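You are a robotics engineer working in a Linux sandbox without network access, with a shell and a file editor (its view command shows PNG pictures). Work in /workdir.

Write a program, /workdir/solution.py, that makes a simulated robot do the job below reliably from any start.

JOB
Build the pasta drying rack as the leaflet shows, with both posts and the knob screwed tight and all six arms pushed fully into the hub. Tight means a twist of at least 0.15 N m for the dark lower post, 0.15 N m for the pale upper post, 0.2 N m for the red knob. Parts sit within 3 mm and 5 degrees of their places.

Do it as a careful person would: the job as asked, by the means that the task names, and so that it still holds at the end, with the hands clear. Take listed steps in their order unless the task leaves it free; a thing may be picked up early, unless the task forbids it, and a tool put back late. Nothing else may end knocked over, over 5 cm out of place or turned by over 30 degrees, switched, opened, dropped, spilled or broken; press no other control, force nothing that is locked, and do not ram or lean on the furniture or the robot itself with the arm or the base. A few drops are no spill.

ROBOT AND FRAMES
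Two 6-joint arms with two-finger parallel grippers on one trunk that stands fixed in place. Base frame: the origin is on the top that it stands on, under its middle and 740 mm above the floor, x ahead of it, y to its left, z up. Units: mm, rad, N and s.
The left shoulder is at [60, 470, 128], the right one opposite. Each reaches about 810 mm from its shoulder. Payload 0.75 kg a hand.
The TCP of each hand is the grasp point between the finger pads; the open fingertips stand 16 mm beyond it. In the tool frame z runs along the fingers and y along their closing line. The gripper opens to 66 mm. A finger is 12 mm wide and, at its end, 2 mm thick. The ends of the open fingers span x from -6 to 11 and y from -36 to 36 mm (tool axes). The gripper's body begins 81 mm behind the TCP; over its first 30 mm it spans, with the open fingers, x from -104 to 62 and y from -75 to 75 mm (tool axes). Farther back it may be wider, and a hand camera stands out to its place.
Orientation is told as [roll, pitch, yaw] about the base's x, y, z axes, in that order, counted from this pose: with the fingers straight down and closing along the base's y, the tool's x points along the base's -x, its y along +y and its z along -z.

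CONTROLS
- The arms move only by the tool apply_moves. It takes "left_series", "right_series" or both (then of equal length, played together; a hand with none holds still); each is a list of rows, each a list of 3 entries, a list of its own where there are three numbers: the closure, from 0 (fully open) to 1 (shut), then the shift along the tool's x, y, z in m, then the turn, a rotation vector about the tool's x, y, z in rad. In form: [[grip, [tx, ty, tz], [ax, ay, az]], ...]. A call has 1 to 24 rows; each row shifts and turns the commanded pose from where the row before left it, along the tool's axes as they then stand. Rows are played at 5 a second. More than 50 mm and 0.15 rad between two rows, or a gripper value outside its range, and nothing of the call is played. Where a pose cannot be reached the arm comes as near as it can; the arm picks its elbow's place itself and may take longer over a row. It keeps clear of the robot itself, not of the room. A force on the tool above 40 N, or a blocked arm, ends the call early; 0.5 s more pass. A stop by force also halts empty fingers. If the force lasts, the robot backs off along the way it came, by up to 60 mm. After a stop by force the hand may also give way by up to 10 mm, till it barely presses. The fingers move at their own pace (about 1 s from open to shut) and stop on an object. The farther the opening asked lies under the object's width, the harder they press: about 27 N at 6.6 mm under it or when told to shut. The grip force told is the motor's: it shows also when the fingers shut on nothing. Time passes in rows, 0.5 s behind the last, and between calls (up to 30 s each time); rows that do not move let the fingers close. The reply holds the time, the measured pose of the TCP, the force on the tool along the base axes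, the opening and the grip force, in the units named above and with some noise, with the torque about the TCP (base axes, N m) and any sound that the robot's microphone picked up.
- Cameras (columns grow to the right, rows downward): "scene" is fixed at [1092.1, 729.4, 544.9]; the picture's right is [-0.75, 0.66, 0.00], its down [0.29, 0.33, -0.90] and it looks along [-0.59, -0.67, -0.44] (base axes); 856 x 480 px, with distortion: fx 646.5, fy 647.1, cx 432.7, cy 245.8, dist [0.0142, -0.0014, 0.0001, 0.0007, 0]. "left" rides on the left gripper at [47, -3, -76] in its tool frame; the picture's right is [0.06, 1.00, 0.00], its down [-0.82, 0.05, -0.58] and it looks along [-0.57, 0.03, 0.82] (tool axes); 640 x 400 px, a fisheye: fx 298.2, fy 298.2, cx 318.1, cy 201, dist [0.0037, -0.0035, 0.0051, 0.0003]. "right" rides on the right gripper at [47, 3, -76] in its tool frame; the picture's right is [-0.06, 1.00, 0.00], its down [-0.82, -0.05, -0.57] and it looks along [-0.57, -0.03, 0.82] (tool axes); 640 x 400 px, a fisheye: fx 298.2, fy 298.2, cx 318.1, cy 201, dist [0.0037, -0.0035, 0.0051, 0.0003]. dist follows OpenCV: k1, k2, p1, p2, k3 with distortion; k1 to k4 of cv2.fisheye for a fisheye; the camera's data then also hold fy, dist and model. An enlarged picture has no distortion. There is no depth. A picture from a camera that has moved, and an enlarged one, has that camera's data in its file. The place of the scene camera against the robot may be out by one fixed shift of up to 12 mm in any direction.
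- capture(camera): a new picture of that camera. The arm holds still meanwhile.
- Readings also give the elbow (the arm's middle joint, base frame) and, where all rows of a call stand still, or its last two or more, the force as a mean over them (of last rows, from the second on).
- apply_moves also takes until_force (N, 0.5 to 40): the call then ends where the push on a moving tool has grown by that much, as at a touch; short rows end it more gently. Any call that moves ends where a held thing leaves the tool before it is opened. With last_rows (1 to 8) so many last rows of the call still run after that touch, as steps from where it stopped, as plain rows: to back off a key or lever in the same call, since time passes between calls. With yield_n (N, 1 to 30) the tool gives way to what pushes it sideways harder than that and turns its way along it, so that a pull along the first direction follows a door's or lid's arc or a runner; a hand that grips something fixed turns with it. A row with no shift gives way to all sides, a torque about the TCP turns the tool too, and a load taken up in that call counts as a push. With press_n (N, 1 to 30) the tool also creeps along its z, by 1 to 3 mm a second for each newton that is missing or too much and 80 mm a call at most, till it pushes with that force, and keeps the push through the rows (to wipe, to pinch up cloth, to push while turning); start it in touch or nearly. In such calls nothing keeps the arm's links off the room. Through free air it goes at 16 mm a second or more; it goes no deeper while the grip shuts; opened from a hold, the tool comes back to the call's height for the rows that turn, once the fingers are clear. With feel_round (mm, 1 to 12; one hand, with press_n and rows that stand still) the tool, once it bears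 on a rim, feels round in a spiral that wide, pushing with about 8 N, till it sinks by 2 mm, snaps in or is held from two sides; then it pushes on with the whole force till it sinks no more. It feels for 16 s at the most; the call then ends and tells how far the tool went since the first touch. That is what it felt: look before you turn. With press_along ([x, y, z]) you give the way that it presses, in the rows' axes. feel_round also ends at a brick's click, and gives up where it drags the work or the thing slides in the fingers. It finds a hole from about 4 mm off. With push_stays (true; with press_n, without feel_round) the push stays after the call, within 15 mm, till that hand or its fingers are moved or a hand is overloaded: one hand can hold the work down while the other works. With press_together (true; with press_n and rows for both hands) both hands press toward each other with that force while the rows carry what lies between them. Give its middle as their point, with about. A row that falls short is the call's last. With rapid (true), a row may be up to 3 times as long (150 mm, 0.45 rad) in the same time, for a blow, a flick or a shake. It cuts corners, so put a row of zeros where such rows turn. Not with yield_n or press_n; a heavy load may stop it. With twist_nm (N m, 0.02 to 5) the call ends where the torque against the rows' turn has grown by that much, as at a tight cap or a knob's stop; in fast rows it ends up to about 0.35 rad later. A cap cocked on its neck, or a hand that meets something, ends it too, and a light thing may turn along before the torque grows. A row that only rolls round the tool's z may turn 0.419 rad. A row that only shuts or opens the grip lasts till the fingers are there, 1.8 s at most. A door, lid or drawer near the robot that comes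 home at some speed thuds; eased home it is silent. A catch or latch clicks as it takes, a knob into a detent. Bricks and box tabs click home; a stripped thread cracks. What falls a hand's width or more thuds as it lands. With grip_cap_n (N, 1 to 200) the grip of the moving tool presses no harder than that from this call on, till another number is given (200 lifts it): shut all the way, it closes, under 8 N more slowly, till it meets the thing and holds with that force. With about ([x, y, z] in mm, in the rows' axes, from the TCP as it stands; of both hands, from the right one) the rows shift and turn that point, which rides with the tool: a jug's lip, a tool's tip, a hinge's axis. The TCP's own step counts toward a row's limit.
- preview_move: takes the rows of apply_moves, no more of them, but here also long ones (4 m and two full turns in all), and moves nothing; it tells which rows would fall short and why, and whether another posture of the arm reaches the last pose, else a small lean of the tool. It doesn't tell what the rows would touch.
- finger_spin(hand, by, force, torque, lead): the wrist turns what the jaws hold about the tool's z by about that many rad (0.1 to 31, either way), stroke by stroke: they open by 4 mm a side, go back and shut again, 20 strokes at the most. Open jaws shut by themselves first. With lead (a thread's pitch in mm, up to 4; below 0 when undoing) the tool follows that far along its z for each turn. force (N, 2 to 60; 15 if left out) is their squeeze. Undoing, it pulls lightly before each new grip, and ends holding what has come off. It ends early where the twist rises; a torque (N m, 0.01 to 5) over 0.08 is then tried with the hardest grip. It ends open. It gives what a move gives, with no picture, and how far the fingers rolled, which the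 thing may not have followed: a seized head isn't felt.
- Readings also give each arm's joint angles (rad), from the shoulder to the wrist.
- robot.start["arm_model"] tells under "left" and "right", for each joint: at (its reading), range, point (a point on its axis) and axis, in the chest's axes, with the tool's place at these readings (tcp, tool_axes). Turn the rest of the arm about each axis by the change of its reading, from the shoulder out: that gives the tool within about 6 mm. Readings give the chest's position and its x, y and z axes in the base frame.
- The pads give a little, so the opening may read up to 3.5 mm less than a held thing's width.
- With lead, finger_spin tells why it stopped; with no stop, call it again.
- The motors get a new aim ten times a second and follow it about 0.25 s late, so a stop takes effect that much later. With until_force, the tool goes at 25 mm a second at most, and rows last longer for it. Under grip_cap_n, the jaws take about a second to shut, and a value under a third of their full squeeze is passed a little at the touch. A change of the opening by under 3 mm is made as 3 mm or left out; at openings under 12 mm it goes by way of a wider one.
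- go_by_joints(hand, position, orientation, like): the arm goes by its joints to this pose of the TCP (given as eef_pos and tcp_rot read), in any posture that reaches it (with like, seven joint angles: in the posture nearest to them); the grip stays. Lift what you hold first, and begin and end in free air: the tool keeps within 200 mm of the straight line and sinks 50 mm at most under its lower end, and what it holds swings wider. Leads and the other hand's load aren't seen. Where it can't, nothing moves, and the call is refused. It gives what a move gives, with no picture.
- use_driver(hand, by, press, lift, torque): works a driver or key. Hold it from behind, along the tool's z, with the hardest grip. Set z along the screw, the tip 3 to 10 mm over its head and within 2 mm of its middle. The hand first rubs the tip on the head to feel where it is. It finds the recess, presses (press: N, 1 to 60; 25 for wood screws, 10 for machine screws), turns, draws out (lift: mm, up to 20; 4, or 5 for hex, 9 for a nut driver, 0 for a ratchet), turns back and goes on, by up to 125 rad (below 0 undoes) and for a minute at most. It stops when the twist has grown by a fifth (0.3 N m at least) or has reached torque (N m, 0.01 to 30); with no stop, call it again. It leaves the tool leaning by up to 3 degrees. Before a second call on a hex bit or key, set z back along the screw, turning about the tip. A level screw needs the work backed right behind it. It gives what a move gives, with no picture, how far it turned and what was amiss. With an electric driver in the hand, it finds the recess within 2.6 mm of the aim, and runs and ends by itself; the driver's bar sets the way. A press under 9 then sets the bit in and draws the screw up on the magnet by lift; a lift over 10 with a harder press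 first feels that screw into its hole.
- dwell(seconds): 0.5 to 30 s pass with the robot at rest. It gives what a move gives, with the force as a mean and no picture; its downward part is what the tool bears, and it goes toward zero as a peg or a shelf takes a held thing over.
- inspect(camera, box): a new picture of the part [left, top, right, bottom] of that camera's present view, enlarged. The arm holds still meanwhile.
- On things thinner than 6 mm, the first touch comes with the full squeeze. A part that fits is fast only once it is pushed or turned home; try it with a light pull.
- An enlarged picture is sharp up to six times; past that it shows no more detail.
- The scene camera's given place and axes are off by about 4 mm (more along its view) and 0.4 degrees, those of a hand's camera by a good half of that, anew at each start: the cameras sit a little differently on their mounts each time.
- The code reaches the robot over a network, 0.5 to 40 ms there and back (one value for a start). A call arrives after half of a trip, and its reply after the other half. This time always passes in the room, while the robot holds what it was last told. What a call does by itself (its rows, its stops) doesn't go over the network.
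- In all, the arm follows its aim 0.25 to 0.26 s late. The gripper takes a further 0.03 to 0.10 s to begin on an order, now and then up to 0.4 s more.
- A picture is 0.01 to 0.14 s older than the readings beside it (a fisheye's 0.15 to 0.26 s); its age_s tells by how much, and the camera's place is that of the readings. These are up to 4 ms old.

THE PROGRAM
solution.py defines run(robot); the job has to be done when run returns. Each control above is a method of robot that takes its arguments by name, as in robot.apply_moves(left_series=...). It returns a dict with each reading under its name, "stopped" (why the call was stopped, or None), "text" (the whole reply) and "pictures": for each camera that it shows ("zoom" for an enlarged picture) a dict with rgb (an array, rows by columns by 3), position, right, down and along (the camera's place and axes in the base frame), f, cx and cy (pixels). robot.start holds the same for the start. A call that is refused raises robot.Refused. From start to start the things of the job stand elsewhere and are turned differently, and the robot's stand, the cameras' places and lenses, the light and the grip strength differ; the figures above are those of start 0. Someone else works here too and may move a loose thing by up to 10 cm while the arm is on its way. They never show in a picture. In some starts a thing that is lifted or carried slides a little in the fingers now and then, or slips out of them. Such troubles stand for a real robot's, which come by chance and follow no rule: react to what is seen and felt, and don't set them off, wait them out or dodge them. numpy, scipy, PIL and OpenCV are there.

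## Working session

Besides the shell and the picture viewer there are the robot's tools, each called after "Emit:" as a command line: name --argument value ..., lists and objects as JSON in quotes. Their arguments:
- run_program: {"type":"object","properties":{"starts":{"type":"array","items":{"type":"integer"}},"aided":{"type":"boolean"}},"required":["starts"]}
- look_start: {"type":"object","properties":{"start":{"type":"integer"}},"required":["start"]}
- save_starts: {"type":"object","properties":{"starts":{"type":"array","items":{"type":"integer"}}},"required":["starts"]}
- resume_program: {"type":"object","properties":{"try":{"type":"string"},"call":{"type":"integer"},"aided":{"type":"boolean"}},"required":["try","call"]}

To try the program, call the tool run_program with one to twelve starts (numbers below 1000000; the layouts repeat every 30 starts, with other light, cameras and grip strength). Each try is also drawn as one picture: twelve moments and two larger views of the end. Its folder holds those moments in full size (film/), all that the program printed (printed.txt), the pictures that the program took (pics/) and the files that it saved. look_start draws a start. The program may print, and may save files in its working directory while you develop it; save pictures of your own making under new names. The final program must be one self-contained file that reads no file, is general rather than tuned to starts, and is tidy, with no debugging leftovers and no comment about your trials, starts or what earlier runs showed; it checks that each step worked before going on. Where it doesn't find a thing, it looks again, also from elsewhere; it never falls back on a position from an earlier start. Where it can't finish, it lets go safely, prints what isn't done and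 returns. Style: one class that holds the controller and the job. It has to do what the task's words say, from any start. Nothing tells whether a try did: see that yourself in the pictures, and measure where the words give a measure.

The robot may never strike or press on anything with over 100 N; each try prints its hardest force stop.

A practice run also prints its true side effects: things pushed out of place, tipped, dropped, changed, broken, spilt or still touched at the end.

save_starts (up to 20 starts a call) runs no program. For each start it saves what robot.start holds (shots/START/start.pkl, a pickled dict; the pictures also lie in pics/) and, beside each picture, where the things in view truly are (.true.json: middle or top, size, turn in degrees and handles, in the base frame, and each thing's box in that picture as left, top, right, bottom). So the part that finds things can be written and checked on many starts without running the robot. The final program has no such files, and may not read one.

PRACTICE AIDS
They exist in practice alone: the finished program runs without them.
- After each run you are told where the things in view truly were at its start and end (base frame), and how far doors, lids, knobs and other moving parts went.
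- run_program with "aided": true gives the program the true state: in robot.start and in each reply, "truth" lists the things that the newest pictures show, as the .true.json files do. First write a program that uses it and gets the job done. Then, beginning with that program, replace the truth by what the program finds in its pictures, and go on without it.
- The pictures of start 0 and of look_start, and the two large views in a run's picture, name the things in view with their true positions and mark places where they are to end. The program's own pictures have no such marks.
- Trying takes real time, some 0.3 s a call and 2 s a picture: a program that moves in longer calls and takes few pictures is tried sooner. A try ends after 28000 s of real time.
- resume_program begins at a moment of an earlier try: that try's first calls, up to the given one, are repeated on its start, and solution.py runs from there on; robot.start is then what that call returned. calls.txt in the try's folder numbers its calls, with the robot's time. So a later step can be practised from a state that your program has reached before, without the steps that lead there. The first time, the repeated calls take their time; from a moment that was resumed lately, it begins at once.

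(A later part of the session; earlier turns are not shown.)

View /workdir/runs/030_start104/film.png

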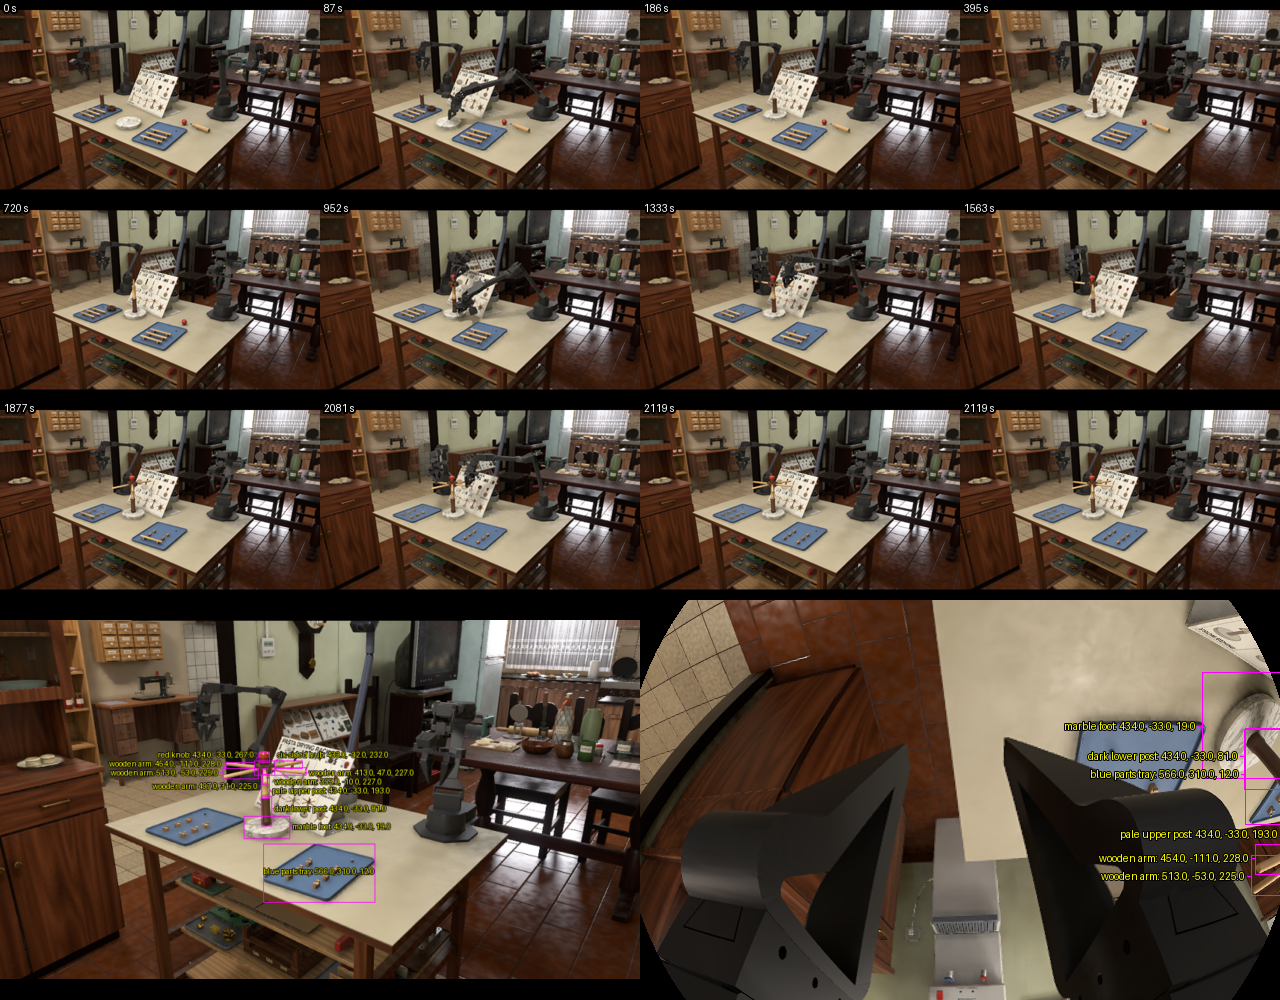

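```bash
cd /workdir && cat src/q_spokes.py
```

```text
    # ------------------------------------------------------------ the wooden arms

    def hole_way(self, hole):
        return self.hub.at[:3, :3] @ HOLES[hole]

    def spoke_pose(self, hole, depth, roll=0.0, end=1):
        """The pose of a wooden arm with one end or the other so deep in a hole. Without roll, its upper side is up."""
        way = HOLES[hole]
        return self.hub.at @ pose(way * (HUB_FLAT + 70 - depth) + EZ * HOLE_Z, turn(way * roll) @ frame(way * end, EZ))

    def tool_for(self, arm, depth, more_roll=0.0):
        """The tool pose at which the held wooden arm is so deep in the hole that the hand works on. Once its end is
        inside, the hand keeps its usual slant and lets it pivot between the pads."""
        hold = pivoted(arm.load.links[-1].at, INWARD) if arm.inside else arm.load.links[-1].at
        return self.spoke_pose(arm.hole, depth, arm.roll + more_roll, np.sign(hold[0, 2])) @ inv(hold)

    def tip_in_hole(self, dowel, hole):
        """A wooden arm's inner end against the mouth of a hole: to the side, upward and inward."""
        ends = apply(inv(self.hub.at) @ dowel.at, [70 * EZ, -70 * EZ]) - HOLES[hole] * HUB_FLAT - EZ * HOLE_Z
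        return ends[np.argmin(ends @ HOLES[hole])] @ np.column_stack([np.cross(EZ, HOLES[hole]), EZ, -HOLES[hole]])

    def depth_in(self, dowel, hole):
        """How deep a wooden arm sits in a hole; below zero if it is not in it."""
        side, up, depth = self.tip_in_hole(dowel, hole)
        return depth if np.hypot(side, up) < 3.5 and depth < HOLE_DEPTH + 6 else min(depth, -1.0)

    def depth_held(self, arm):
        return self.tip_in_hole(arm.load, arm.hole)[2] if arm.inside else self.depth_in(arm.load, arm.hole)

    def on_spoke(self, hole, reach):
        """The point of a wooden arm's axis that lies so far from the hub's, and its way from there to the hole's axis."""
        dowel, way, centre = self.spokes[hole], self.hole_way(hole), apply(self.hub.at, EZ * HOLE_Z)
        point = apply(dowel.at, EZ * (reach - (dowel.at[:3, 3] - centre) @ way) / (dowel.at[:3, 2] @ way))
        return point, centre + way * reach - point

    def outer_end(self, hole):
        dowel = self.spokes[hole]
        return apply(dowel.at, 70 * EZ * np.sign(dowel.at[:3, 2] @ self.hole_way(hole)))

    def seek_spoke(self, hole, views):
        """Tries a wooden arm in all the ways that it can sit in its hole, and leaves it in the one that fits best."""
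        dowel, way = self.spokes[hole], HOLES[hole]
        own, pivot = dowel.links[-1], way * (HUB_FLAT - 6) + EZ * HOLE_Z
        low, high = np.array([HOLE_DEPTH if dowel.home else 3, -11, -11]), np.array([HOLE_DEPTH + 1.5 * (not dowel.home), 11, 11])

        def seated(tried):
            axes = frame(np.column_stack([np.full(len(tried), 125), tried[:, 1:]]) @ [way, np.cross(EZ, way), EZ], EZ)
            return axes, pivot + axes[..., 2] * (76 - tried[:, :1])

        chance, tried, before = np.random.default_rng(0), np.array([[HOLE_DEPTH, 0, 0]]), own.at[:3, 3]
        for reach, count in ((1.6, 600 if dowel.home else 3000), (0.8, 800), (0.4, 500), (0.2, 300), (0, 0)):
            axes, origins = seated(tried)
            reset(own, pose(origins[0], axes[0]))
            self.place_parts()
            if not count:
                break
            fresh = chance.uniform(low, high, (count, 3)) if len(tried) == 1 else tried[np.arange(count) % len(tried)]
            tried = np.clip(np.vstack([tried, fresh + chance.normal(0, reach, (count, 3)) * [2, 1, 1]]), low, high)
            axes, origins = seated(tried)
            outlines = (visible_outline(view, dowel, self.parts, 8.0) for view in views)
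            score = sum((agreement(seen, self.hub.at[:3, :3] @ axes, apply(self.hub.at, origins), reach)
                         for seen in outlines if seen), -0.004 * ((origins - before) ** 2).sum(1))
            tried = tried[np.argsort(-score)[:int(25 * reach)]]
        blur(own, (0.15, 0.15, 0.1 if dowel.home else 0.5), (0.2, 0.2, 0), frame(way, EZ), pivot)

    def look_at_hub(self, arms, shift=1.5):
        """Measures the hub, and the wooden arms that these hands hold or have left in their holes; tells whether all
        were seen."""
        holders, holes = [arm for arm in arms if arm.load], [arm.hole for arm in arms if arm.hole in self.spokes]
        loads, spokes = [arm.load for arm in holders], [self.spokes[hole] for hole in holes]
        for doubt in (shift, 4 * shift + 4):
            blur(self.foot.links[0], (doubt, doubt, 0.2), (0.1, 0.1, 0))
            blur(self.hub.links[-1], 0.02, (0, 0, doubt))
            for arm in holders:
                hold, along = arm.load.links[-1], 0.15 if doubt == shift and self.depth_held(arm) > 0 else doubt
                if arm.inside:
                    mouth = apply(inv(arm.joints.at) @ self.hub.at, HOLES[arm.hole] * (HUB_FLAT - 3) + EZ * HOLE_Z)
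                    hold.at = pivoted(hold.at, mouth - pinched(hold.at))
                blur(hold, (along, 0.1, 0.4 * doubt), (0.2, doubt / (1 + arm.inside), 0.3), about=np.zeros(3))
            window = middle(self.hub) + np.array([[x, y, z] for x in (-45, 45) for y in (-45, 45) for z in (-25, 25)])
            wide = np.vstack([window] + [apply(b.at, skin("arm")) for b in loads + spokes])
            ends = np.array([self.outer_end(hole) + EZ * z for hole in holes for z in (-14, 14)]).reshape(-1, 3)
            views = [self.picture(arm.camera, np.vstack([window, apply(arm.joints.at, [0, 0, 10]),
                                                         ends[norm(ends - arm.joints.at[:3, 3], axis=1) < 110]])) for arm in arms]
            views = [view for view in views + [self.picture(self.scene, wide, 10.0)] if view]
            seen = self.look([self.pale, self.hub, self.knob] + loads, views)
            for arm in holders if self.hub in seen else ():
                arm.inside = bool(self.depth_held(arm) > ENTERED)
            if all(b in seen for b in [self.hub] + loads):
                for hole in holes:
                    self.seek_spoke(hole, views)
                seen = self.look(spokes, views)
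                if all(b in seen and (borne_out(b, 0.3) or confirmed(b, 0.85, 100)) for b in spokes):
                    return True
        return False

    def watch_hub(self, arms, shift=1.5):
        if not self.look_at_hub(arms, shift):
            raise RuntimeError("the hub or a wooden arm at it is not seen where it should be")

    def watch_loads(self, *arms):
        seen = self.look_at_hub(arms)
        if not all(self.holds(arm) for arm in arms):
            raise RuntimeError("a wooden arm slipped out of the fingers")
        if not seen and not (all(self.look_at_load(arm) for arm in arms) and self.look_at_hub(arms)):
            raise RuntimeError("the hub or the wooden arm before it is not seen")

    def is_filled(self, arm):
        """Looks whether a wooden arm that is out of the hands is in a hand's hole; if not, it counts as lost."""
        hole = arm.hole
        dowel = self.spokes.get(hole) or next((b for b in self.dowels if not self.knows(b)), None)
        if dowel is None:
            return False
        depth = self.depth_in(dowel, hole) if hole in self.spokes else 0
        self.forget(dowel)
        reset(dowel.links[0], inv(self.hub.at) @ self.spoke_pose(hole, depth if depth > 2 else 10))
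        dowel.links, dowel.home, self.spokes[hole] = self.hub.links + dowel.links, False, dowel
        self.remember(dowel)
        self.reach_for(arm)
        if not self.look_at_hub([arm], 2.5):
            self.forget(self.spokes.pop(hole))
        return hole in self.spokes

    def nearest_dowel(self, arm):
        """The loose wooden arm that a hand takes next, a lost one first, and how far away it is."""
        loose = [b for b in self.dowels if b not in self.spokes.values() and b is not arm.other.load]
        return min(((b, norm(middle(b) - arm.shoulder) * self.knows(b)) for b in loose), key=lambda pair: pair[1])

    def fetch_dowel(self, arm):
        """Picks a wooden arm up so that it can be offered to the hand's hole with as little roll as may be."""
        choices = [np.array([self.spoke_pose(arm.hole, 14, rad(roll), end) for roll in rolls for end in (1, -1)])
                   for rolls in ((0,), (-6, 6), range(0, 360, 10))]
        self.fetch(self.nearest_dowel(arm)[0], choices, self.hole_way(arm.hole) * 40, [arm])
        self.park(arm)

    def regrip(self, arm):
        """Takes hold of the wooden arm that sits in the hand's hole."""
        self.go_round_spoke(arm)
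        self.set_fingers(arm, 0.0)
        self.attach(arm, self.spokes.pop(arm.hole))
        arm.inside, arm.roll = True, 0.0
        self.watch_loads(arm)

    def free_rolls(self, arm, depths, opening):
        """What it costs to hold the wooden arm at its hole, rolled on by each of ROLLS."""
        tools = np.array([[self.tool_for(arm, depth, roll) for roll in ROLLS] for depth in depths])
        q, costs = joints_for(arm, tools)
        usable = np.isfinite(costs.max(0)) & (tools[0, :, 2, 2] < -0.42)
        if usable.any():
            usable[usable] = self.clearances(arm, q[-1, usable], opening) > 2
        return np.where(usable, costs.max(0), np.inf)

    def present(self, arm):
        """Brings the held wooden arm before its hole, if it can with the side up that was up before."""
        arm.roll = 0.0
        costs = self.free_rolls(arm, (-22, 14), 34) + np.minimum((ROLLS / rad(4)) ** 2, 12)
        if not np.isfinite(costs).any():
            self.lay_aside(arm)
            raise RuntimeError("a wooden arm cannot be brought to its hole as it is held")
        arm.roll = ROLLS[costs.argmin()]
        self.travel(arm, self.solved(arm, self.tool_for(arm, -22)), 12.0)

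    def try_depth(self, arm, depth, wiggle=0.0):
        """Moves the held wooden arm gently toward a depth in its hole, and wiggles it there by so many mm; returns the
        depth that it has then."""
        tool, way = self.tool_for(arm, depth), self.hole_way(arm.hole)
        circle = [shifted(tool, turn(way * angle) @ EZ * wiggle) for angle in rad(np.arange(0, 361, 45)) if wiggle]
        self.glide([(arm, self.line(arm, tool) + list(self.solved(arm, np.array(circle + [tool]))))], 2.5, False)
        self.watch_loads(arm)
        say('try', arm.name, arm.hole, depth, 'wiggle', wiggle, 'roll %.0f' % np.degrees(arm.roll), self.tip_in_hole(arm.load, arm.hole), self.hub.at[:3, 3])
        return self.depth_held(arm)

    def enter(self, arm):
        """Lines the held wooden arm up with its hole and works its end past the mouth."""
        for _ in range(4):
            self.watch_loads(arm)
            for depth in (-6, -3) if self.depth_held(arm) < 0 else ():
                hold = arm.load.links[-1].at
                self.slide(arm, self.tool_for(arm, depth), 6.0, 1.0, apply(hold, -70 * EZ * np.sign(hold[0, 2])))
                self.watch_loads(arm)
            if any(self.try_depth(arm, 5.5, wiggle) > ENTERED for wiggle in (0, 0.9, 1.6)) or self.try_depth(arm, -4) > 1.5:
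                return
        raise RuntimeError("a wooden arm does not go into its hole")

    def twist(self, arm):
        """Rolls the held wooden arm a step farther in its hole, if need be with a new and deeper grip."""
        free = np.roll(np.isfinite(self.free_rolls(arm, (8, 14), 30)), len(ROLLS) // 2)
        ahead, behind = (np.argmin(side) * (ROLLS[1] - ROLLS[0]) for side in (free[:0:-1], free[1:])[::int(arm.side)])
        if ahead < TWIST_STEP:
            behind, hold = min(behind, 2 * TWIST_STEP), arm.load.links[-1]
            self.try_depth(arm, 15)
            depth = self.depth_held(arm)
            self.set_fingers(arm, 26)
            hold.at = shifted(hold.at, EZ * (PINCH - pinched(hold.at)))
            for step in np.linspace(0, behind, 4):
                self.slide(arm, self.tool_for(arm, depth, arm.side * step), 8.0)
            arm.roll, ahead = arm.roll + arm.side * behind, ahead + behind
            self.settle(arm, self.tool_for(arm, depth), 1.2)
            self.set_fingers(arm, 0.0)
            self.watch_loads(arm)
        arm.roll -= arm.side * min(ahead, TWIST_STEP)
        self.lower(arm, self.tool_for(arm, 14), 6.0)

    def holds_fast(self, arm):
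        """Pulls lightly on the held wooden arm, till it slides in its hole or the hub leans after it."""
        depth, rest = self.depth_held(arm), self.hub.at[:3, 3]
        for pull in (6, 8, 10):
            if self.try_depth(arm, depth - pull) < depth - 2.3:
                return False
            if self.hole_way(arm.hole) @ (self.hub.at[:3, 3] - rest) > 3:
                break
        return True

    def squeeze(self):
        """The hands push their wooden arms into the hub against each other, about as hard as the grip allows."""
        tools = [self.tool_for(arm, 10) for arm in self.arms]
        for force in (5, 8, 10, 10, 6, 2):
            if self.exert([(arm, tool, -self.hole_way(arm.hole) * force) for arm, tool in zip(self.arms, tools)]):
                break
        self.glide([(arm, [arm.q]) for arm in self.arms])
        self.watch_loads(*self.arms)
        say('squeezed', [self.tip_in_hole(a.load, a.hole).round(1) for a in self.arms], self.hub.at[:3, 3], 'rolls', np.degrees([a.roll for a in self.arms]))

    def wedge_pair(self):
        """Gets both held wooden arms to stick in their holes. One that does not stall where its hole gets tight is
        tried with a pull, and twisted as long as it is loose."""
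        untried = list(self.arms)
        for _ in range(20):
            self.squeeze()
            doubted = [arm for arm in untried if not 5.5 < self.depth_held(arm) < 12]
            if not doubted:
                return
            for arm in doubted:
                if self.holds_fast(arm):
                    untried.remove(arm)
                elif arm.inside:
                    self.twist(arm)
                else:
                    self.enter(arm)
        raise RuntimeError("a wooden arm finds no hold in its hole")

    def leave_in_hole(self, arm):
        arm.load.home, self.spokes[arm.hole] = False, arm.load
        self.release(arm, 34, self.hub)
        self.back_off(arm, 35)

    def press_inward(self, tools, way, strokes, least):
        """The left hand pushes against the way and the right one along it, each for its stroke (mm) and with the least
        force at the least: harder whenever they stall, and at the end less again. A hand that drives the other one back
        eases off, so the rack stays where it is."""
        def push(forces):
            stopped = self.exert([(arm, tool, -arm.side * way * force) for arm, tool, force in zip(self.arms, tools, forces)])
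            return stopped, np.array([-arm.side * way @ (arm.joints.at[:3, 3] - at) for arm, at in zip(self.arms, starts)])

        starts, gone, farthest = [arm.joints.at[:3, 3] for arm in self.arms], np.zeros(2), np.zeros(2)
        level, caps, stalls = 6, np.full(2, float(PUSH)), 0
        for _ in range(28):
            forces = np.minimum(level - np.clip(0.6 * (farthest - gone - 1), 0, 5)[::-1], caps)
            before, (stopped, gone) = gone, push(forces)
            farthest, stalled = np.maximum(farthest, gone), (gone - before).sum() < 1.2
            caps = np.where([norm(arm.force) > 33 for arm in self.arms], forces, caps)
            stalls = (stalls + 1) * stalled
            say('push', forces, gone, strokes, [round(float(norm(a.force))) for a in self.arms], watch(self, level))
            if stopped or (farthest - gone).max() > 14 or (gone - strokes).max() > 20:
                break
            if stalled and (level >= PUSH or level >= least and stalls >= 3 and gone.sum() > sum(strokes) - 2):
                break
            level += 3 * stalled
        for share in (0.7, 0.4, 0.15) if not stopped else ():
            push(forces * share)
        self.glide([(arm, [arm.q]) for arm in self.arms])

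    def tools_along(self, hole, reach, contact):
        """Tool poses, leaning away from the hub and rolled in steps, with a point of the hand on a hole's axis."""
        axes = turn(EY * rad(20)) @ DOWN @ turn(EZ * np.pi)
        on_axis = self.hub.at @ pose(HOLES[hole] * reach + EZ * HOLE_Z, frame(EZ, HOLES[hole]))
        return np.array([on_axis @ pose(r=turn(EX * rad(roll)) @ axes) @ pose(-np.array(contact)) for roll in LEANS])

    def choose_lean(self, arm, tools):
        """Of rows of tool poses, one row for each of LEANS, the hand takes the easiest that begins clear of everything."""
        costs = joints_for(arm, tools)[1].max(1) + (LEANS / 50) ** 2
        arm.sway, arm.asked = self.free_goal(arm, tools[:, 0], costs, 34, [self.spokes[arm.hole]]), 34
        if arm.sway is None:
            raise RuntimeError(f"the {arm.name} hand does not get to a wooden arm")

    def pusher_pose(self, arm, gap):
        on_axis = self.tools_along(arm.hole, 0, PUSHER)[arm.sway]
        return shifted(on_axis, self.outer_end(arm.hole) + self.hole_way(arm.hole) * gap - apply(on_axis, PUSHER))

    def short_of_home(self):
        return np.array([HOLE_DEPTH - self.depth_in(self.spokes[arm.hole], arm.hole) for arm in self.arms])

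    def push_ends(self, least):
        """Presses two opposite wooden arms into the hub, with the sides of the shut fingers on their ends."""
        for arm in self.arms:
            self.choose_lean(arm, np.stack([self.tools_along(arm.hole, reach, PUSHER) for reach in (186, 140)], 1))
            self.travel(arm, self.solved(arm, self.pusher_pose(arm, 22)), 10.0)
        self.watch_hub(self.arms, 2.5)
        say('left in', watch(self))
        for arm in self.arms:
            arm.asked = 0.0
            self.slide(arm, self.pusher_pose(arm, 2), 6.0, 1.2, PUSHER)
        self.press_inward([self.tools_along(arm.hole, 150, PUSHER)[arm.sway] for arm in self.arms],
                          self.hole_way(self.left.hole), self.short_of_home() + 2, least)
        self.glide([(arm, self.line(arm, shifted(arm.joints.at, self.hole_way(arm.hole) * 16))) for arm in self.arms], 5.0)
        for arm in self.arms:
            self.set_fingers(arm, 34)
        self.watch_hub(self.arms, 4.0)
        say('pushed', watch(self))

    def face_rack(self):
        """Measures the rack anew; returns the hole that faces the left hand best."""
        self.locate(self.foot)
        self.watch_hub([], 4.0)
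        return max(range(6), key=lambda hole: self.hole_way(hole) @ heading(FACING))

    def fit_pair(self):
        """Puts a wooden arm into each hand's hole and pushes both home. The hand with the longer way fetches first, as
        it may need the other one's help."""
        self.face_rack()
        empty = [arm for arm in self.arms if not arm.load and not self.is_filled(arm)]
        if not all(self.knows(dowel) for dowel in self.dowels):
            self.take_stock()
        for arm in sorted(empty, key=lambda arm: -self.nearest_dowel(arm)[1]):
            self.fetch_dowel(arm)
        for arm in self.right, self.left:
            if not arm.load:
                self.regrip(arm)
            elif not arm.inside:
                self.present(arm)
                self.enter(arm)
        self.wedge_pair()
        for arm in self.arms:
            self.leave_in_hole(arm)
        for least, doubt in ((18, 1.3), (27, 1.6), (PUSH, 3.0)):
            self.push_ends(least)
            if self.short_of_home().max() < doubt:
                break
        else:
            raise RuntimeError("a wooden arm has not gone all the way into the hub")
        for arm in self.arms:
            self.spokes[arm.hole].home = True

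    def pinch_ways(self, hole, angle):
        """For each of LEANS, the tool poses that grip a wooden arm and turn the rack by the angle, and the one before."""
        turns = np.array([turned(np.eye(4), -EZ * a, self.hub.at[:3, 3]) for a in np.linspace(0, 1.07 * angle, 8)])
        pinches = pose(-self.on_spoke(hole, PINCH_REACH)[1]) @ self.tools_along(hole, PINCH_REACH, PINCH)[:, None]
        return np.hstack([turns @ pinches, backed(pinches, 30)])

    def reach_for(self, arm, angle=0.0):
        """Takes a hand to the wooden arm in its hole, ready to grip it and turn the rack by the angle."""
        ways = self.pinch_ways(arm.hole, angle)
        self.choose_lean(arm, ways)
        self.travel(arm, self.solved(arm, ways[arm.sway, -1]), 10.0)

    def go_round_spoke(self, arm, angle=0.0):
        """Puts the open fingers round the wooden arm in the hand's hole."""
        self.reach_for(arm, angle)
        self.watch_hub([arm])
        self.slide(arm, self.pinch_ways(arm.hole, 0.0)[arm.sway, 0], 8.0, 1.2)

    def turn_rack(self, angle):
        """Turns the rack clockwise, the way that tightens it, by the two opposite wooden arms that the hands grip."""
        centre, before = self.hub.at[:3, 3], [arm.joints.at[:3, 3] for arm in self.arms]
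        turns = np.array([turned(np.eye(4), -EZ * a, centre) for a in np.linspace(0, angle, 20)[1:]])
        self.glide([(arm, list(self.solved(arm, turns @ arm.joints.at))) for arm in self.arms], 12.0, False)
        after = [arm.joints.at[:3, 3] for arm in self.arms]
        own, base = self.hub.links[-1], self.foot.links[0]
        own.at = own.at @ pose(r=turn(EZ * wrap(azimuth(after[0] - after[1]) - azimuth(before[0] - before[1]))))
        base.at = shifted(base.at, (np.mean(after, 0) - np.mean(before, 0)) * [1, 1, 0])
        self.place_parts()

    def straighten(self, last):
        """Grips the two wooden arms and sets them true to their holes. But for the last pair, it first turns the rack
        by them till the next two holes face the hands."""
        self.watch_hub([])
        wanted = wrap(azimuth(self.hole_way((self.left.hole + 1) % 6)) - FACING)
        angle = wanted = wanted * (not last and wanted > rad(12))
        while angle > rad(10) and any(np.isinf(joints_for(arm, self.pinch_ways(arm.hole, angle))[1].max(1).min())
                                      for arm in self.arms):
            angle *= 0.85
        for arm in self.arms:
            self.go_round_spoke(arm, angle)
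        for arm in self.arms:
            self.set_fingers(arm, 0.0)
        if angle:
            self.turn_rack(angle)
        for attempt in range(6):
            self.watch_hub(self.arms, 1.5 if attempt else 4.0)
            say('straighten', watch(self))
            misses = [(arm, self.on_spoke(arm.hole, PINCH_REACH)[1]) for arm in self.arms]
            moves = [(arm, self.line(arm, shifted(arm.joints.at, miss))) for arm, miss in misses if norm(miss) > 1.2]
            if not moves:
                break
            self.glide(moves, 2.5)
        for arm in self.arms:
            self.set_fingers(arm, 34)
        for arm in self.arms:
            self.back_off(arm, 32)
        self.watch_hub(self.arms)
        say('let go', watch(self))
        if max(norm(self.on_spoke(arm.hole, 80)[1]) for arm in self.arms) > 1.8:
            raise RuntimeError("a wooden arm does not stand straight")
        self.park_both()
        if wanted - angle > rad(25) and angle > rad(10):
            self.straighten(last)

    def add_pair(self, last):
        self.persist(self.fit_pair, tries=5)
        say(checkpoint(self, 'pair%d' % len(self.spokes)))
        self.persist(self.straighten, last, tries=3)
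```

```bash
cd /workdir && grep -E "PAIR|push|straighten|squeezed|left in|let go|STOP|TROUBLE" runs/030_start104/log.txt | cut -c1-300 | tail -42
```

```text
[920] push [15. 15.] [ 0.92 -0.15] [5.11 2.16] [30, 16] 
[921] push [18. 18.] [ 1.46 -0.36] [5.11 2.16] [21, 19] 
[922] push [21. 21.] [ 1.76 -0.37] [5.11 2.16] [36, 26] 
[923] push [21. 24.] [ 2.06 -0.28] [5.11 2.16] [35, 28] 
[924] push [21. 27.] [ 1.98 -0.24] [5.11 2.16] [37, 30] 
[925] push [21. 30.] [ 2.17 -0.12] [5.11 2.16] [35, 29] 
[935] pushed hub [433.9 -28.1 214.9] yaw 104.5 depth [17.1 18.4] off80 [-1.7 -0.9] [ 1.3 -1.8] |F| [3, 4]
[953] straighten hub [433.9 -30.  215.1] yaw 45.2 depth [18.4 18.5] off80 [-5.  -0.6] [-3.5 -1.1] |F| [9, 5]
[957] straighten hub [433.8 -30.  215.2] yaw 45.4 depth [18.5 18.4] off80 [-1.4 -1.2] [-3.3 -1.2] |F| [8, 4]
[961] straighten hub [434.1 -30.6 215.3] yaw 45.4 depth [18.5 18.4] off80 [-0.2 -1.8] [-3.2 -1.1] |F| [2, 10]
[965] straighten hub [434.1 -30.8 215.5] yaw 45.6 depth [18.5 18.4] off80 [-0.4 -0.8] [-2.2 -1.1] |F| [16, 17]
[969] straighten hub [434.2 -31.3 215.5] yaw 45.6 depth [18.4 18.4] off80 [ 0.1 -0.8] [-1.7 -0.3] |F| [2, 7]
[973] straighten hub [434.4 -31.5 215.4] yaw 45.4 depth [18.4 18.4] off80 [ 0.4 -0.5] [-1.1 -0.2] |F| [3, 6]
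[981] let go hub [433.9 -31.  215.1] yaw 44.9 depth [18.4 18.4] off80 [ 0.4 -1.7] [ 0.1 -0. ] |F| [12, 8]
[986] PAIR DONE 1 hub ([433.0, -32.0, 232.0], 44.0, 0) | az-15 r81.7 lat1.6 z226 yaw1 t11 | az165 r81.7 lat1.6 z227 yaw0 t12 | az44 r89.1 lat0.1 z226 yaw1 t21 | az-135 r82.7 lat0.7 z227 yaw0 t11 low []
[987] PAIR 2 104.90 yaws [-85.0, 12.0, 27.0, 44.0, 171.0] rel [97.0, 15.0, 17.0, 127.0] knob-pale 144.00
[1066] squeezed [array([-0.3,  0.4,  8.9]), array([0. , 0.4, 7.1])] [433.25 -30.24 215.4 ] rolls [0. 0.]
[1075] left in hub [433.2 -30.1 215.3] yaw 105.2 depth [8.8 6.6] off80 [-0.9 -0. ] [0.4 0.2] |F| [6, 7]
[1088] push [6. 6.] [0.16 0.24] [11.66 13.93] [8, 10] 
[1089] push [9. 9.] [0.89 0.44] [11.66 13.93] [11, 13] 
[1090] push [12. 12.] [1.3  1.45] [11.66 13.93] [23, 13] 
[1091] push [12. 12.] [1.46 2.5 ] [11.66 13.93] [22, 16] 
[1092] push [15. 15.] [3.09 7.58] [11.66 13.93] [18, 19] 
[1093] push [15. 15.] [ 4.22 12.09] [11.66 13.93] [24, 23] 
[1094] push [15. 15.] [ 5.69 12.52] [11.66 13.93] [23, 25] 
[1095] push [15. 15.] [ 7.4  12.53] [11.66 13.93] [24, 24] 
[1096] push [15. 15.] [ 9.89 12.51] [11.66 13.93] [25, 23] 
[1097] push [15. 15.] [10.46 12.15] [11.66 13.93] [29, 23] 
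[1098] push [18. 18.] [11.  11.9] [11.66 13.93] [34, 26] 
[1099] push [18. 21.] [10.75 11.91] [11.66 13.93] [34, 22] 
[1100] push [18. 24.] [10.79 11.86] [11.66 13.93] [33, 25] 
[1101] push [18. 27.] [10.81 11.9 ] [11.66 13.93] [33, 27] 
[1102] push [18. 30.] [10.63 12.06] [11.66 13.93] [32, 31] 
[1112] pushed hub [433.3 -30.  215.3] yaw 104.9 depth [18.5 18.6] off80 [-2.7  1.2] [ 0.8 -0.5] |F| [7, 2]
[1131] straighten hub [433.7 -29.9 215.1] yaw 104.8 depth [18.5 18.5] off80 [-2.   1.5] [0.3 0.3] |F| [5, 4]
[1135] straighten hub [433.5 -30.1 215. ] yaw 104.9 depth [18.5 18.5] off80 [-1.8  0.9] [0.3 0.2] |F| [9, 3]
[1139] straighten hub [433.4 -30.  215. ] yaw 104.9 depth [18.5 18.5] off80 [-1.2  0.5] [0.3 0.1] |F| [14, 2]
[1143] straighten hub [433.4 -30.2 214.9] yaw 105.0 depth [18.5 18.5] off80 [-0.2 -0.8] [0.2 0.2] |F| [4, 1]
[1147] straighten hub [433.6 -30.1 214.9] yaw 104.9 depth [18.5 18.5] off80 [0.6 1. ] [0.2 0.1] |F| [6, 1]
[1151] straighten hub [433.8 -30.1 214.9] yaw 104.9 depth [18.5 18.5] off80 [0.6 0.1] [0.3 0.1] |F| [9, 1]
[1158] let go hub [433.7 -29.8 214.8] yaw 105.0 depth [18.5 18.5] off80 [ 0.5 -0.2] [0.1 0.1] |F| [8, 12]
[1162] PAIR DONE 2 hub ([433.0, -32.0, 232.0], 44.0, 0) | az-15 r82.7 lat1.9 z225 yaw1 t11 | az164 r81.0 lat0.4 z227 yaw0 t12 | az45 r89.8 lat0.9 z225 yaw1 t21 | az-135 r81.3 lat0.7 z227 yaw0 t11 | az104 r81.5 lat0.3 z227 yaw1 t12 | az-75 r81.7 lat1.3 z228 yaw1 t12 low []
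```

```bash
cd /workdir && grep -nE "PAIR|push|straighten|squeezed|left in|let go|STOP|TROUBLE|try" runs/030_start104/log.txt | awk -F'[][]' '$2>=800 && $2<=936' | cut -c1-260; ls runs/030_start104 | grep look | awk -F'[_.]' '$2>=840 && $2<=990' | tr '\n' ' '
```

```text
418:[819] try left 1 5.50 wiggle 0 roll 0 [-0.54  0.71  2.94] [432.33 -29.62 215.08]
421:[822] try left 1 5.50 wiggle 0.90 roll 0 [ 0.27 -0.17  5.4 ] [432.03 -29.46 215.04]
424:[832] squeezed [array([0.2, 0.3, 6.8]), array([-0.4,  0.3,  6.8])] [432.14 -29.09 214.9 ] rolls [0. 0.]
427:[841] left in hub [432.4 -29.  215.1] yaw 105.4 depth [6.9 6.4] off80 [-0.3  2.3] [1.1 1. ] |F| [6, 5]
428:[852] push [6. 6.] [0.4  0.02] [13.62 14.09] [8, 12] 
429:[853] push [9. 9.] [0.64 0.4 ] [13.62 14.09] [16, 14] 
430:[854] push [12. 12.] [0.89 0.37] [13.62 14.09] [18, 13] 
431:[855] push [15. 15.] [1.08 0.21] [13.62 14.09] [18, 19] 
432:[856] push [18. 18.] [1.85 0.43] [13.62 14.09] [25, 17] 
433:[857] push [21. 21.] [2.74 4.75] [13.62 14.09] [30, 21] 
434:[858] push [21. 21.] [4.02 9.4 ] [13.62 14.09] [31, 20] 
435:[859] push [21. 21.] [ 4.43 11.81] [13.62 14.09] [30, 26] 
436:[860] push [21. 21.] [ 5.53 12.33] [13.62 14.09] [30, 30] 
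437:[861] push [21. 21.] [ 5.87 12.4 ] [13.62 14.09] [30, 28] 
438:[862] push [24. 24.] [ 7.37 12.03] [13.62 14.09] [28, 28] 
439:[863]   STOP stopped in row 5 (left hand): the force on the tool passed its limit at 40 N (the readings are from after the stop); the commanded pose is now the measured one
440:[863] push [27. 27.] [ 7.32 11.28] [13.62 14.09] [39, 34] 
443:[870] pushed hub [432.9 -28.9 215. ] yaw 105.3 depth [12.9 18.7] off80 [-3.3  0.4] [ 0.7 -0.9] |F| [4, 6]
446:[875] left in hub [433.  -28.8 215. ] yaw 105.2 depth [13.  18.8] off80 [-3.2  0.5] [ 0.8 -0.9] |F| [5, 10]
447:[887] push [6. 6.] [0.87 0.06] [7.45 1.71] [8, 13] 
448:[888] push [9. 9.] [0.92 0.11] [7.45 1.71] [18, 17] 
449:[889] push [12. 12.] [ 1.19 -0.01] [7.45 1.71] [16, 15] 
450:[890] push [15. 15.] [ 1.49 -0.21] [7.45 1.71] [27, 18] 
451:[891] push [18. 18.] [ 1.99 -0.2 ] [7.45 1.71] [20, 20] 
452:[892] push [21. 21.] [ 2.32 -0.31] [7.45 1.71] [30, 23] 
453:[893] push [24. 24.] [ 3.17 -0.99] [7.45 1.71] [29, 24] 
454:[894] push [26.95 27.  ] [ 3.86 -1.3 ] [7.45 1.71] [33, 28] 
455:[895] push [26.95 30.  ] [ 4.38 -1.66] [7.45 1.71] [36, 27] 
456:[896]   STOP stopped in row 2 (left hand): the force on the tool passed its limit at 40 N (the readings are from after the stop); the commanded pose is now the measured one
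459:[905] pushed hub [433.6 -28.5 214.9] yaw 104.6 depth [15.4 18.4] off80 [-1.6 -1.7] [ 0.4 -2.1] |F| [4, 3]
462:[910] left in hub [433.6 -28.4 214.9] yaw 104.6 depth [15.4 18.3] off80 [-1.6 -1.7] [ 0.4 -2.1] |F| [3, 6]
463:[917] push [6. 6.] [0.15 0.16] [5.11 2.16] [15, 21] 
464:[918] push [9. 9.] [0.42 0.03] [5.11 2.16] [19, 20] 
465:[919] push [12. 12.] [ 0.7 -0. ] [5.11 2.16] [18, 14] 
466:[920] push [15. 15.] [ 0.92 -0.15] [5.11 2.16] [30, 16] 
467:[921] push [18. 18.] [ 1.46 -0.36] [5.11 2.16] [21, 19] 
468:[922] push [21. 21.] [ 1.76 -0.37] [5.11 2.16] [36, 26] 
469:[923] push [21. 24.] [ 2.06 -0.28] [5.11 2.16] [35, 28] 
470:[924] push [21. 27.] [ 1.98 -0.24] [5.11 2.16] [37, 30] 
471:[925] push [21. 30.] [ 2.17 -0.12] [5.11 2.16] [35, 29] 
474:[935] pushed hub [433.9 -28.1 214.9] yaw 104.5 depth [17.1 18.4] off80 [-1.7 -0.9] [ 1.3 -1.8] |F| [3, 4]
look_0841.jpg look_0870.jpg look_0875.jpg look_0905.jpg look_0910.jpg look_0935.jpg look_0936.jpg look_0939.jpg look_0944.jpg look_0953.jpg look_0957.jpg look_0961.jpg look_0965.jpg look_0969.jpg look_0973.jpg look_0981.jpg look_0988.jpg look_0989.jpg 
```

```bash
cd /workdir && cat exp/common.py exp/e25.py; cat tools/off.py; cat tools/hooks.py
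```

```text
def from_truth(c,robot,rng=np.random.default_rng(0)):
    T=robot.start['truth']; T=T['things'] if isinstance(T,dict) else T
    for b in truth_bodies(T):
        at=shifted(b.at,np.r_[rng.normal(0,1,2),0])
        c.add_body(b.kind,at,(6,6,0.3),(0.1,0.1,2 if b.kind in('arm','hub','tray') else 0))
    for side in (1,-1):
        D=sorted([b for b in c.parts if b.kind=='arm' and b.at[1,3]*side>0],key=lambda b:b.at[0,3])
        if len(D)==3 and not any(b.kind=='tray' and b.at[1,3]*side>0 for b in c.fixtures):
            x=unit((D[2].at-D[0].at)[:3,3]*[1,1,0]); c.add_body('tray',pose(D[1].at[:3,3]*[1,1,0]-46*x,frame(EZ,x)),(6,6,0.3),(0.1,0.1,2))
    for t in T:
        if 'leaflet' in t['name']:
            R=turn(EZ*rad(wrap(t['yaw']-90,180))); c.add_body('leaflet',pose(np.r_[t['centre'][:2],0]+R[:,0]*96.5,R),0,0)
    return T
def report(c):
    for a in c.arms: say(a.name,'off',np.degrees(a.joints.errors[:6]),'wan',np.degrees(a.joints.errors[6:]),'sd',np.degrees(np.sqrt(np.diag(c.belief.covariance)[a.joints.index][:6])),'mount',a.camera.links[-1].at[:3,3])
def get(c,kind): return [b for b in c.parts if b.kind==kind][0]
def prelude(robot):
    c=RackBuilder(robot); T=from_truth(c,robot)
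    for a in c.arms: c.take_bearings(a); c.calibrate_mount(a); c.park(a)
    things=c.parts+[b for b in c.fixtures if b.kind=='tray']
    V=[c.picture(c.scene,np.array([[x,y,z] for x in(330,690) for y in ys for z in (0,60)],float)) for ys in ((130,450),(-130,130),(-450,-130))]
    c.look(things,V)
    for a in c.arms:
        for q in c.lookouts(a): c.travel(a,q); c.look(things,[c.picture(a.camera)])
        c.park(a)
    report(c); return c

def tt(c,word):
    t=[t for t in truth(c) if word in t['name']]
    return [(x['centre'],x['yaw'],x['tilt'],x['foot_top_z']) for x in t]
def st(c,a,*w): say(*w,'tool',a.joints.at[:3,3],'z',a.joints.at[:3,2],'q6 %.2f'%a.q[5],'F',a.force,'T',a.torque,'open',a.opening,a.squeeze)

STARTS={0: [334, 253, 274, 389, -625, 207], 1: [368, 254, 220, 344, -86, 219], 2: [362, 389, 296, 392, -619, 206], 3: [307, 331, 333, 290, 3, 218], 4: [352, 226, 252, 373, -656, 209], 5: [288, 303, 349, 396, -610, 205], 6: [314, 164, 266, 345, -80, 219], 7: [312, 168, 252, 366, -666, 206], 8: [399, 430, 248, 394, -614, 206], 9: [270, 763, 270, 371, -659, 206], 10: [396, 327, 249, 397, -605, 208], 11: [205, 696, 294, 380, -643, 210], 12: [430, 384, 221, 347, -70, 219], 13: [316, 275, 323, 400, -601, 205], 14: [386, 320, 253, 384, -635, 206], 15: [348, 233, 220, 335, -116, 219], 16: [290, 302, 350, 348, -64, 218], 17: [232, 786, 260, 392, -620, 209], 18: [303, 289, 343, 286, -53, 273], 19: [373, 296, 252, 385, -634, 206]}
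def dow(c):
    T=tt(c,'arm'); H=tt(c,'hub')
    if not H: return 'nohub'
    h=np.array(H[0][0]); return 'hub',H[0],[('r %.1f az %.0f'%(norm((t[0]-h)[:2]),np.degrees(azimuth(t[0]-h))),t[0][2],t[3]) for t in T if t[0][2]>100],'low',[t[0] for t in T if t[0][2]<18]
def dow(c):
    T=tt(c,'arm'); H=tt(c,'hub')
    if not H: return 'nohub'
    h=np.array(H[0][0]); out=[]
    for t in T:
        if t[0][2]>100:
            d=np.array(t[0])-h; az=azimuth(d); off=wrap(az-rad(H[0][1]),rad(60))
            out.append('az%.0f r%.1f lat%.1f z%.0f yaw%.0f t%d'%(np.degrees(az),norm(d[:2]),off*norm(d[:2]),t[0][2],wrap(t[1]-H[0][1],60),t[2]))
    return 'hub %s | '%(H[0][:3],)+' | '.join(out)+' low %s'%[t[0] for t in T if t[0][2]<18]
def start_number(robot):
    return min(STARTS,key=lambda k:norm(np.array(STARTS[k])-np.r_[robot.start['left_eef_pos'],robot.start['right_eef_pos']]))
def watch(c,f=None):
    if f is not None: return ''
    holes=[a.hole for a in c.arms]; w=c.hole_way(holes[0])
    return ' '.join(str(x) for x in ('hub',c.hub.at[:3,3].round(1),'yaw %.1f'%np.degrees(azimuth(w)),'depth',np.array([c.tip_in_hole(c.spokes[k],k)[2] for k in holes]).round(1),'off80',*[np.array([m@np.cross(EZ,c.hole_way(k)),m[2]]).round(1) for k in holes for m in [-c.on_spoke(k,80)[1]]],'|F|',[round(float(norm(a.force))) for a in c.arms]))
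MEASURE=False
def measure(c,arm,poses,width,body):
    if not MEASURE: return ''
    out=[]; Q=c.solved(arm,poses)
    for shut in (False,True):
        c.slide(arm,poses[0],6.0,2.2); T=[]
        if shut: c.set_fingers(arm,0.0)
        for k in range(2,len(Q),2):
            if c.play([(arm,c.paced(arm,arm.aim,[Q[j]+arm.lead+np.sign(Q[j]-Q[j-1])*FRICTION_BAND for j in (k-1,k)],45.0))]): break
            T.append(arm.torque[2]+np.cross((arm.joints.at-body.at)[:3,3],arm.force)[2]/1000)
        grip=arm.squeeze; arm.asked=width+24; c.glide([(arm,list(Q[k::-1]))],20.0); out.append(T)
    n=min(map(len,out)); d=np.array(out[1][:n])-out[0][:n]
    return 'grip %.0f free %s diff %s mean %.2f'%(grip,np.array(out[0]),d,d.mean())
def yaws(c):
    T=truth(c); y=[next((t['yaw'] for t in T if w in t['name']),np.nan) for w in ('foot','dark','pale','hub','knob')]
    return 'yaws',y,'rel',[float(wrap(b-a,360)) for a,b in zip(y,y[1:])],'knob-pale',float(wrap(y[4]-y[2],360))
def main(robot):
    global OVERLAY
    c=RackBuilder(robot); n=start_number(robot); say('start',n); OVERLAY=True
    c.build(); say('END',dow(c),*yaws(c))
import sys,pickle,glob,json,os,time; sys.path.insert(0,'/workdir/tools'); import dv; dv.load(globals())
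np.set_printoptions(precision=2,suppress=True,linewidth=200)
def say(*a): pass
_L={}
def rec(run):
    if run not in _L: _L[run]=pickle.load(open('/workdir/runs/%s/log.pkl'%run,'rb'))
    return _L[run]
def recorded(run,n):
    D='/workdir/runs/'+run; REC=rec(run)
    F=[f for f in sorted(glob.glob(D+'/pics/*.png'),key=lambda f:int(os.path.basename(f).split('_')[0])) if not os.path.basename(f).startswith('000')]
    p=F[sum(d['call'] in('inspect','capture') for d in REC[:n])-1]; j=json.load(open(p[:-3]+'json')); j['rgb']=cv2.imread(p)[...,::-1].copy(); return j
def view_of(c,cam,run,n):
    v=make_view(recorded(run,n)); v.links=cam.links; return read_picture(v,c.scene.table if cam.table is None else cam.table)
def state(path):
    d,a,k=pickle.load(open(path,'rb')); c=RackBuilder.__new__(RackBuilder); c.__dict__.update(d); return c,a
def ck(run,name):
    n,d=pickle.load(open('/workdir/runs/%s/state_%s.pkl'%(run,name),'rb')); c=RackBuilder.__new__(RackBuilder); c.__dict__.update(d); return c
def why(arm,tool):
    true,spare=inverse(arm,tool); q=true-arm.joints.errors[:6]-arm.joints.errors[6:]
    room=np.minimum(q-arm.limits[:,0],arm.limits[:,1]-q); gap=(distance(arm.leaflet,bones(arm,true,tool))-BONE_RADII).min(-1)
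    print(arm.name,'spare %.1f'%spare,'room',room,'bend %.2f'%q[4],'leaflet %.1f'%gap)
def readings(c,run,n): c.note_readings([d for d in rec(run)[:n] if 'left_eef_pos' in d][-1])
import time,traceback,pickle,os
np.set_printoptions(precision=2,suppress=True,linewidth=220)
LOG=[]; TXT=open('log.txt','w'); BASE=[0]; KEEP_PICS=False; OVERLAY=False
def say(*a):
    print('[%d]'%(len(LOG)+BASE[0]),*[('%.2f'%x if isinstance(x,float) else x) for x in a],file=TXT); TXT.flush()
_call=RackBuilder.call
def call(self,name,**kw):
    t0=time.time(); r=_call(self,name,**kw); t0=time.time()-t0
    d={k:v for k,v in r.items() if k not in('pictures','truth')}; d['call']=name; d['real']=t0; d['kw']=kw; d['n']=len(LOG)+1+BASE[0]
    d['aim']=[a.aim.copy() for a in self.arms]; d['q']=[a.q.copy() for a in self.arms]; d['lead']=[a.lead.copy() for a in self.arms]
    if KEEP_PICS: d['pics']=r.get('pictures')
    LOG.append(d); self.reply={k:v for k,v in r.items() if k!='pictures'}
    if 'heard' in r['text'] or 'sound' in r['text'].lower(): say('  TEXT',[l for l in r['text'].split('\n') if 'heard' in l or 'sound' in l.lower()])
    if r.get('stopped'): say('  STOP',r['stopped'])
    return r
RackBuilder.call=call
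_look=RackBuilder.look
def look(self,bodies,views):
    views=[v for v in views if v is not None]; before=[b.at.copy() for b in bodies]; tools=[a.joints.at.copy() for a in self.arms]
    t=time.time(); r=_look(self,bodies,views); n=len(LOG)+BASE[0]
    say('  look %.1fs'%(time.time()-t),' '.join('%s%s%s'%(b.kind,'+' if b in r else '-',getattr(b,'support',np.zeros(0)).astype(int).tolist())+('%s'%(b.at[:3,3]-p[:3,3]).round(1) if len(bodies)<4 else '') for b,p in zip(bodies,before)).replace(', ','/') if len(bodies)<6 else '%d of %d'%(len(r),len(bodies)),'tool',*['%.1f'%norm(a.joints.at[:3,3]-p[:3,3]) for a,p in zip(self.arms,tools)])
    if OVERLAY and views:
        ims=[draw(v,chained(v.links),[b for b in bodies]) for v in views]; ims=[cv2.resize(i,(int(i.shape[1]*560/i.shape[0]),560)) for i in ims]
        cv2.imwrite('look_%04d.jpg'%n,np.hstack(ims),[1,85])
    return r
RackBuilder.look=look
def checkpoint(c,name):
    r=c.robot; c.robot=None; n=len(LOG)+BASE[0]; pickle.dump((n,c.__dict__),open('state_%s.pkl'%name,'wb')); c.robot=r; say('CHECKPOINT',name,n)
def resumed(robot,path):
    c=RackBuilder.__new__(RackBuilder); BASE[0],d=pickle.load(open(path,'rb')); c.__dict__.update(d); c.robot=robot
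    for a in c.arms: a.sent=a.asked
    return c
def truth(c,cam='scene'):
    T=c.call('capture',camera=cam).get('truth',[]); T=T['things'] if isinstance(T,dict) else T
    return T
def tell(c,*words):
    say('truth',[(t['name'],t['centre'],t['yaw'],t['tilt']) for t in truth(c) if any(w in t['name'] for w in words)])
def run(robot):
    t=time.time(); pickle.dump(robot.start,open('start.pkl','wb'))
    try: main(robot)
    except Exception: say(traceback.format_exc()); print(traceback.format_exc()[-300:])
    say('real',time.time()-t); pickle.dump(LOG,open('log.pkl','wb'))
_explore=RackBuilder.explore
def explore(self,arm,*a):
    t=time.time(); r=_explore(self,arm,*a); say('explore',arm.name,r and len(r),'%.1fs'%(time.time()-t)); return r
RackBuilder.explore=explore
```

```bash
cd /workdir && python3 -c "
import cv2,numpy as np
ims=[cv2.imread('runs/030_start104/look_%04d.jpg'%n) for n in (870,905,935)]
w=max(i.shape[1] for i in ims)
ims=[np.pad(i,((0,0),(0,w-i.shape[1]),(0,0))) for i in ims]
o=np.vstack(ims); print(o.shape); cv2.imwrite('scratch/v.png',o)
"; sed -n '441,443p;457,459p;472,476p' runs/030_start104/log.txt | cut -c1-250
```

```text
(1680, 2120, 3)
[870]   look 1.1s pale+[[58/75]/[83/91]/[71/71]][ 0.5  0.1 -0. ] hub+[[299/314]/[283/289]/[220/227]][0.5 0.1 0. ] knob+[[58/65]/[80/96]/[90/108]][ 0.5  0.1 -0. ] tool 0.3 0.2
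[870]   look 0.3s arm+[[183/188]/[0/0]/[142/143]][-0.2  0.2 -0.1] arm+[[0/0]/[176/177]/[110/110]][ 0.1 -0.6  0.3] tool 0.6 0.1
[870] pushed hub [432.9 -28.9 215. ] yaw 105.3 depth [12.9 18.7] off80 [-3.3  0.4] [ 0.7 -0.9] |F| [4, 6]
[905]   look 0.9s pale+[[66/74]/[70/75]/[71/71]][ 0.6  0.3 -0.1] hub+[[263/273]/[267/274]/[215/228]][ 0.6  0.2 -0.1] knob+[[54/57]/[66/73]/[94/111]][ 0.5  0.2 -0.1] tool 0.6 0.1
[905]   look 0.3s arm+[[190/191]/[0/0]/[140/140]][-0.   0.3  0. ] arm+[[0/0]/[172/173]/[110/110]][ 0.   0.2 -0.1] tool 0.3 0.2
[905] pushed hub [433.6 -28.5 214.9] yaw 104.6 depth [15.4 18.4] off80 [-1.6 -1.7] [ 0.4 -2.1] |F| [4, 3]
[935]   look 0.9s pale+[[69/71]/[70/70]/[77/77]][ 0.3  0.3 -0. ] hub+[[255/269]/[257/263]/[210/221]][ 0.2  0.2 -0. ] knob+[[49/57]/[67/75]/[96/114]][ 0.1  0.2 -0.1] tool 0.3 0.5
[935]   look 0.3s arm+[[189/189]/[0/0]/[132/132]][-0.   0.4  0. ] arm+[[0/0]/[174/174]/[112/112]][ 0.1  0.3 -0.2] tool 0.3 0.3
[935] pushed hub [433.9 -28.1 214.9] yaw 104.5 depth [17.1 18.4] off80 [-1.7 -0.9] [ 1.3 -1.8] |F| [3, 4]
[935] CHECKPOINT pair4 935
[935] None
```

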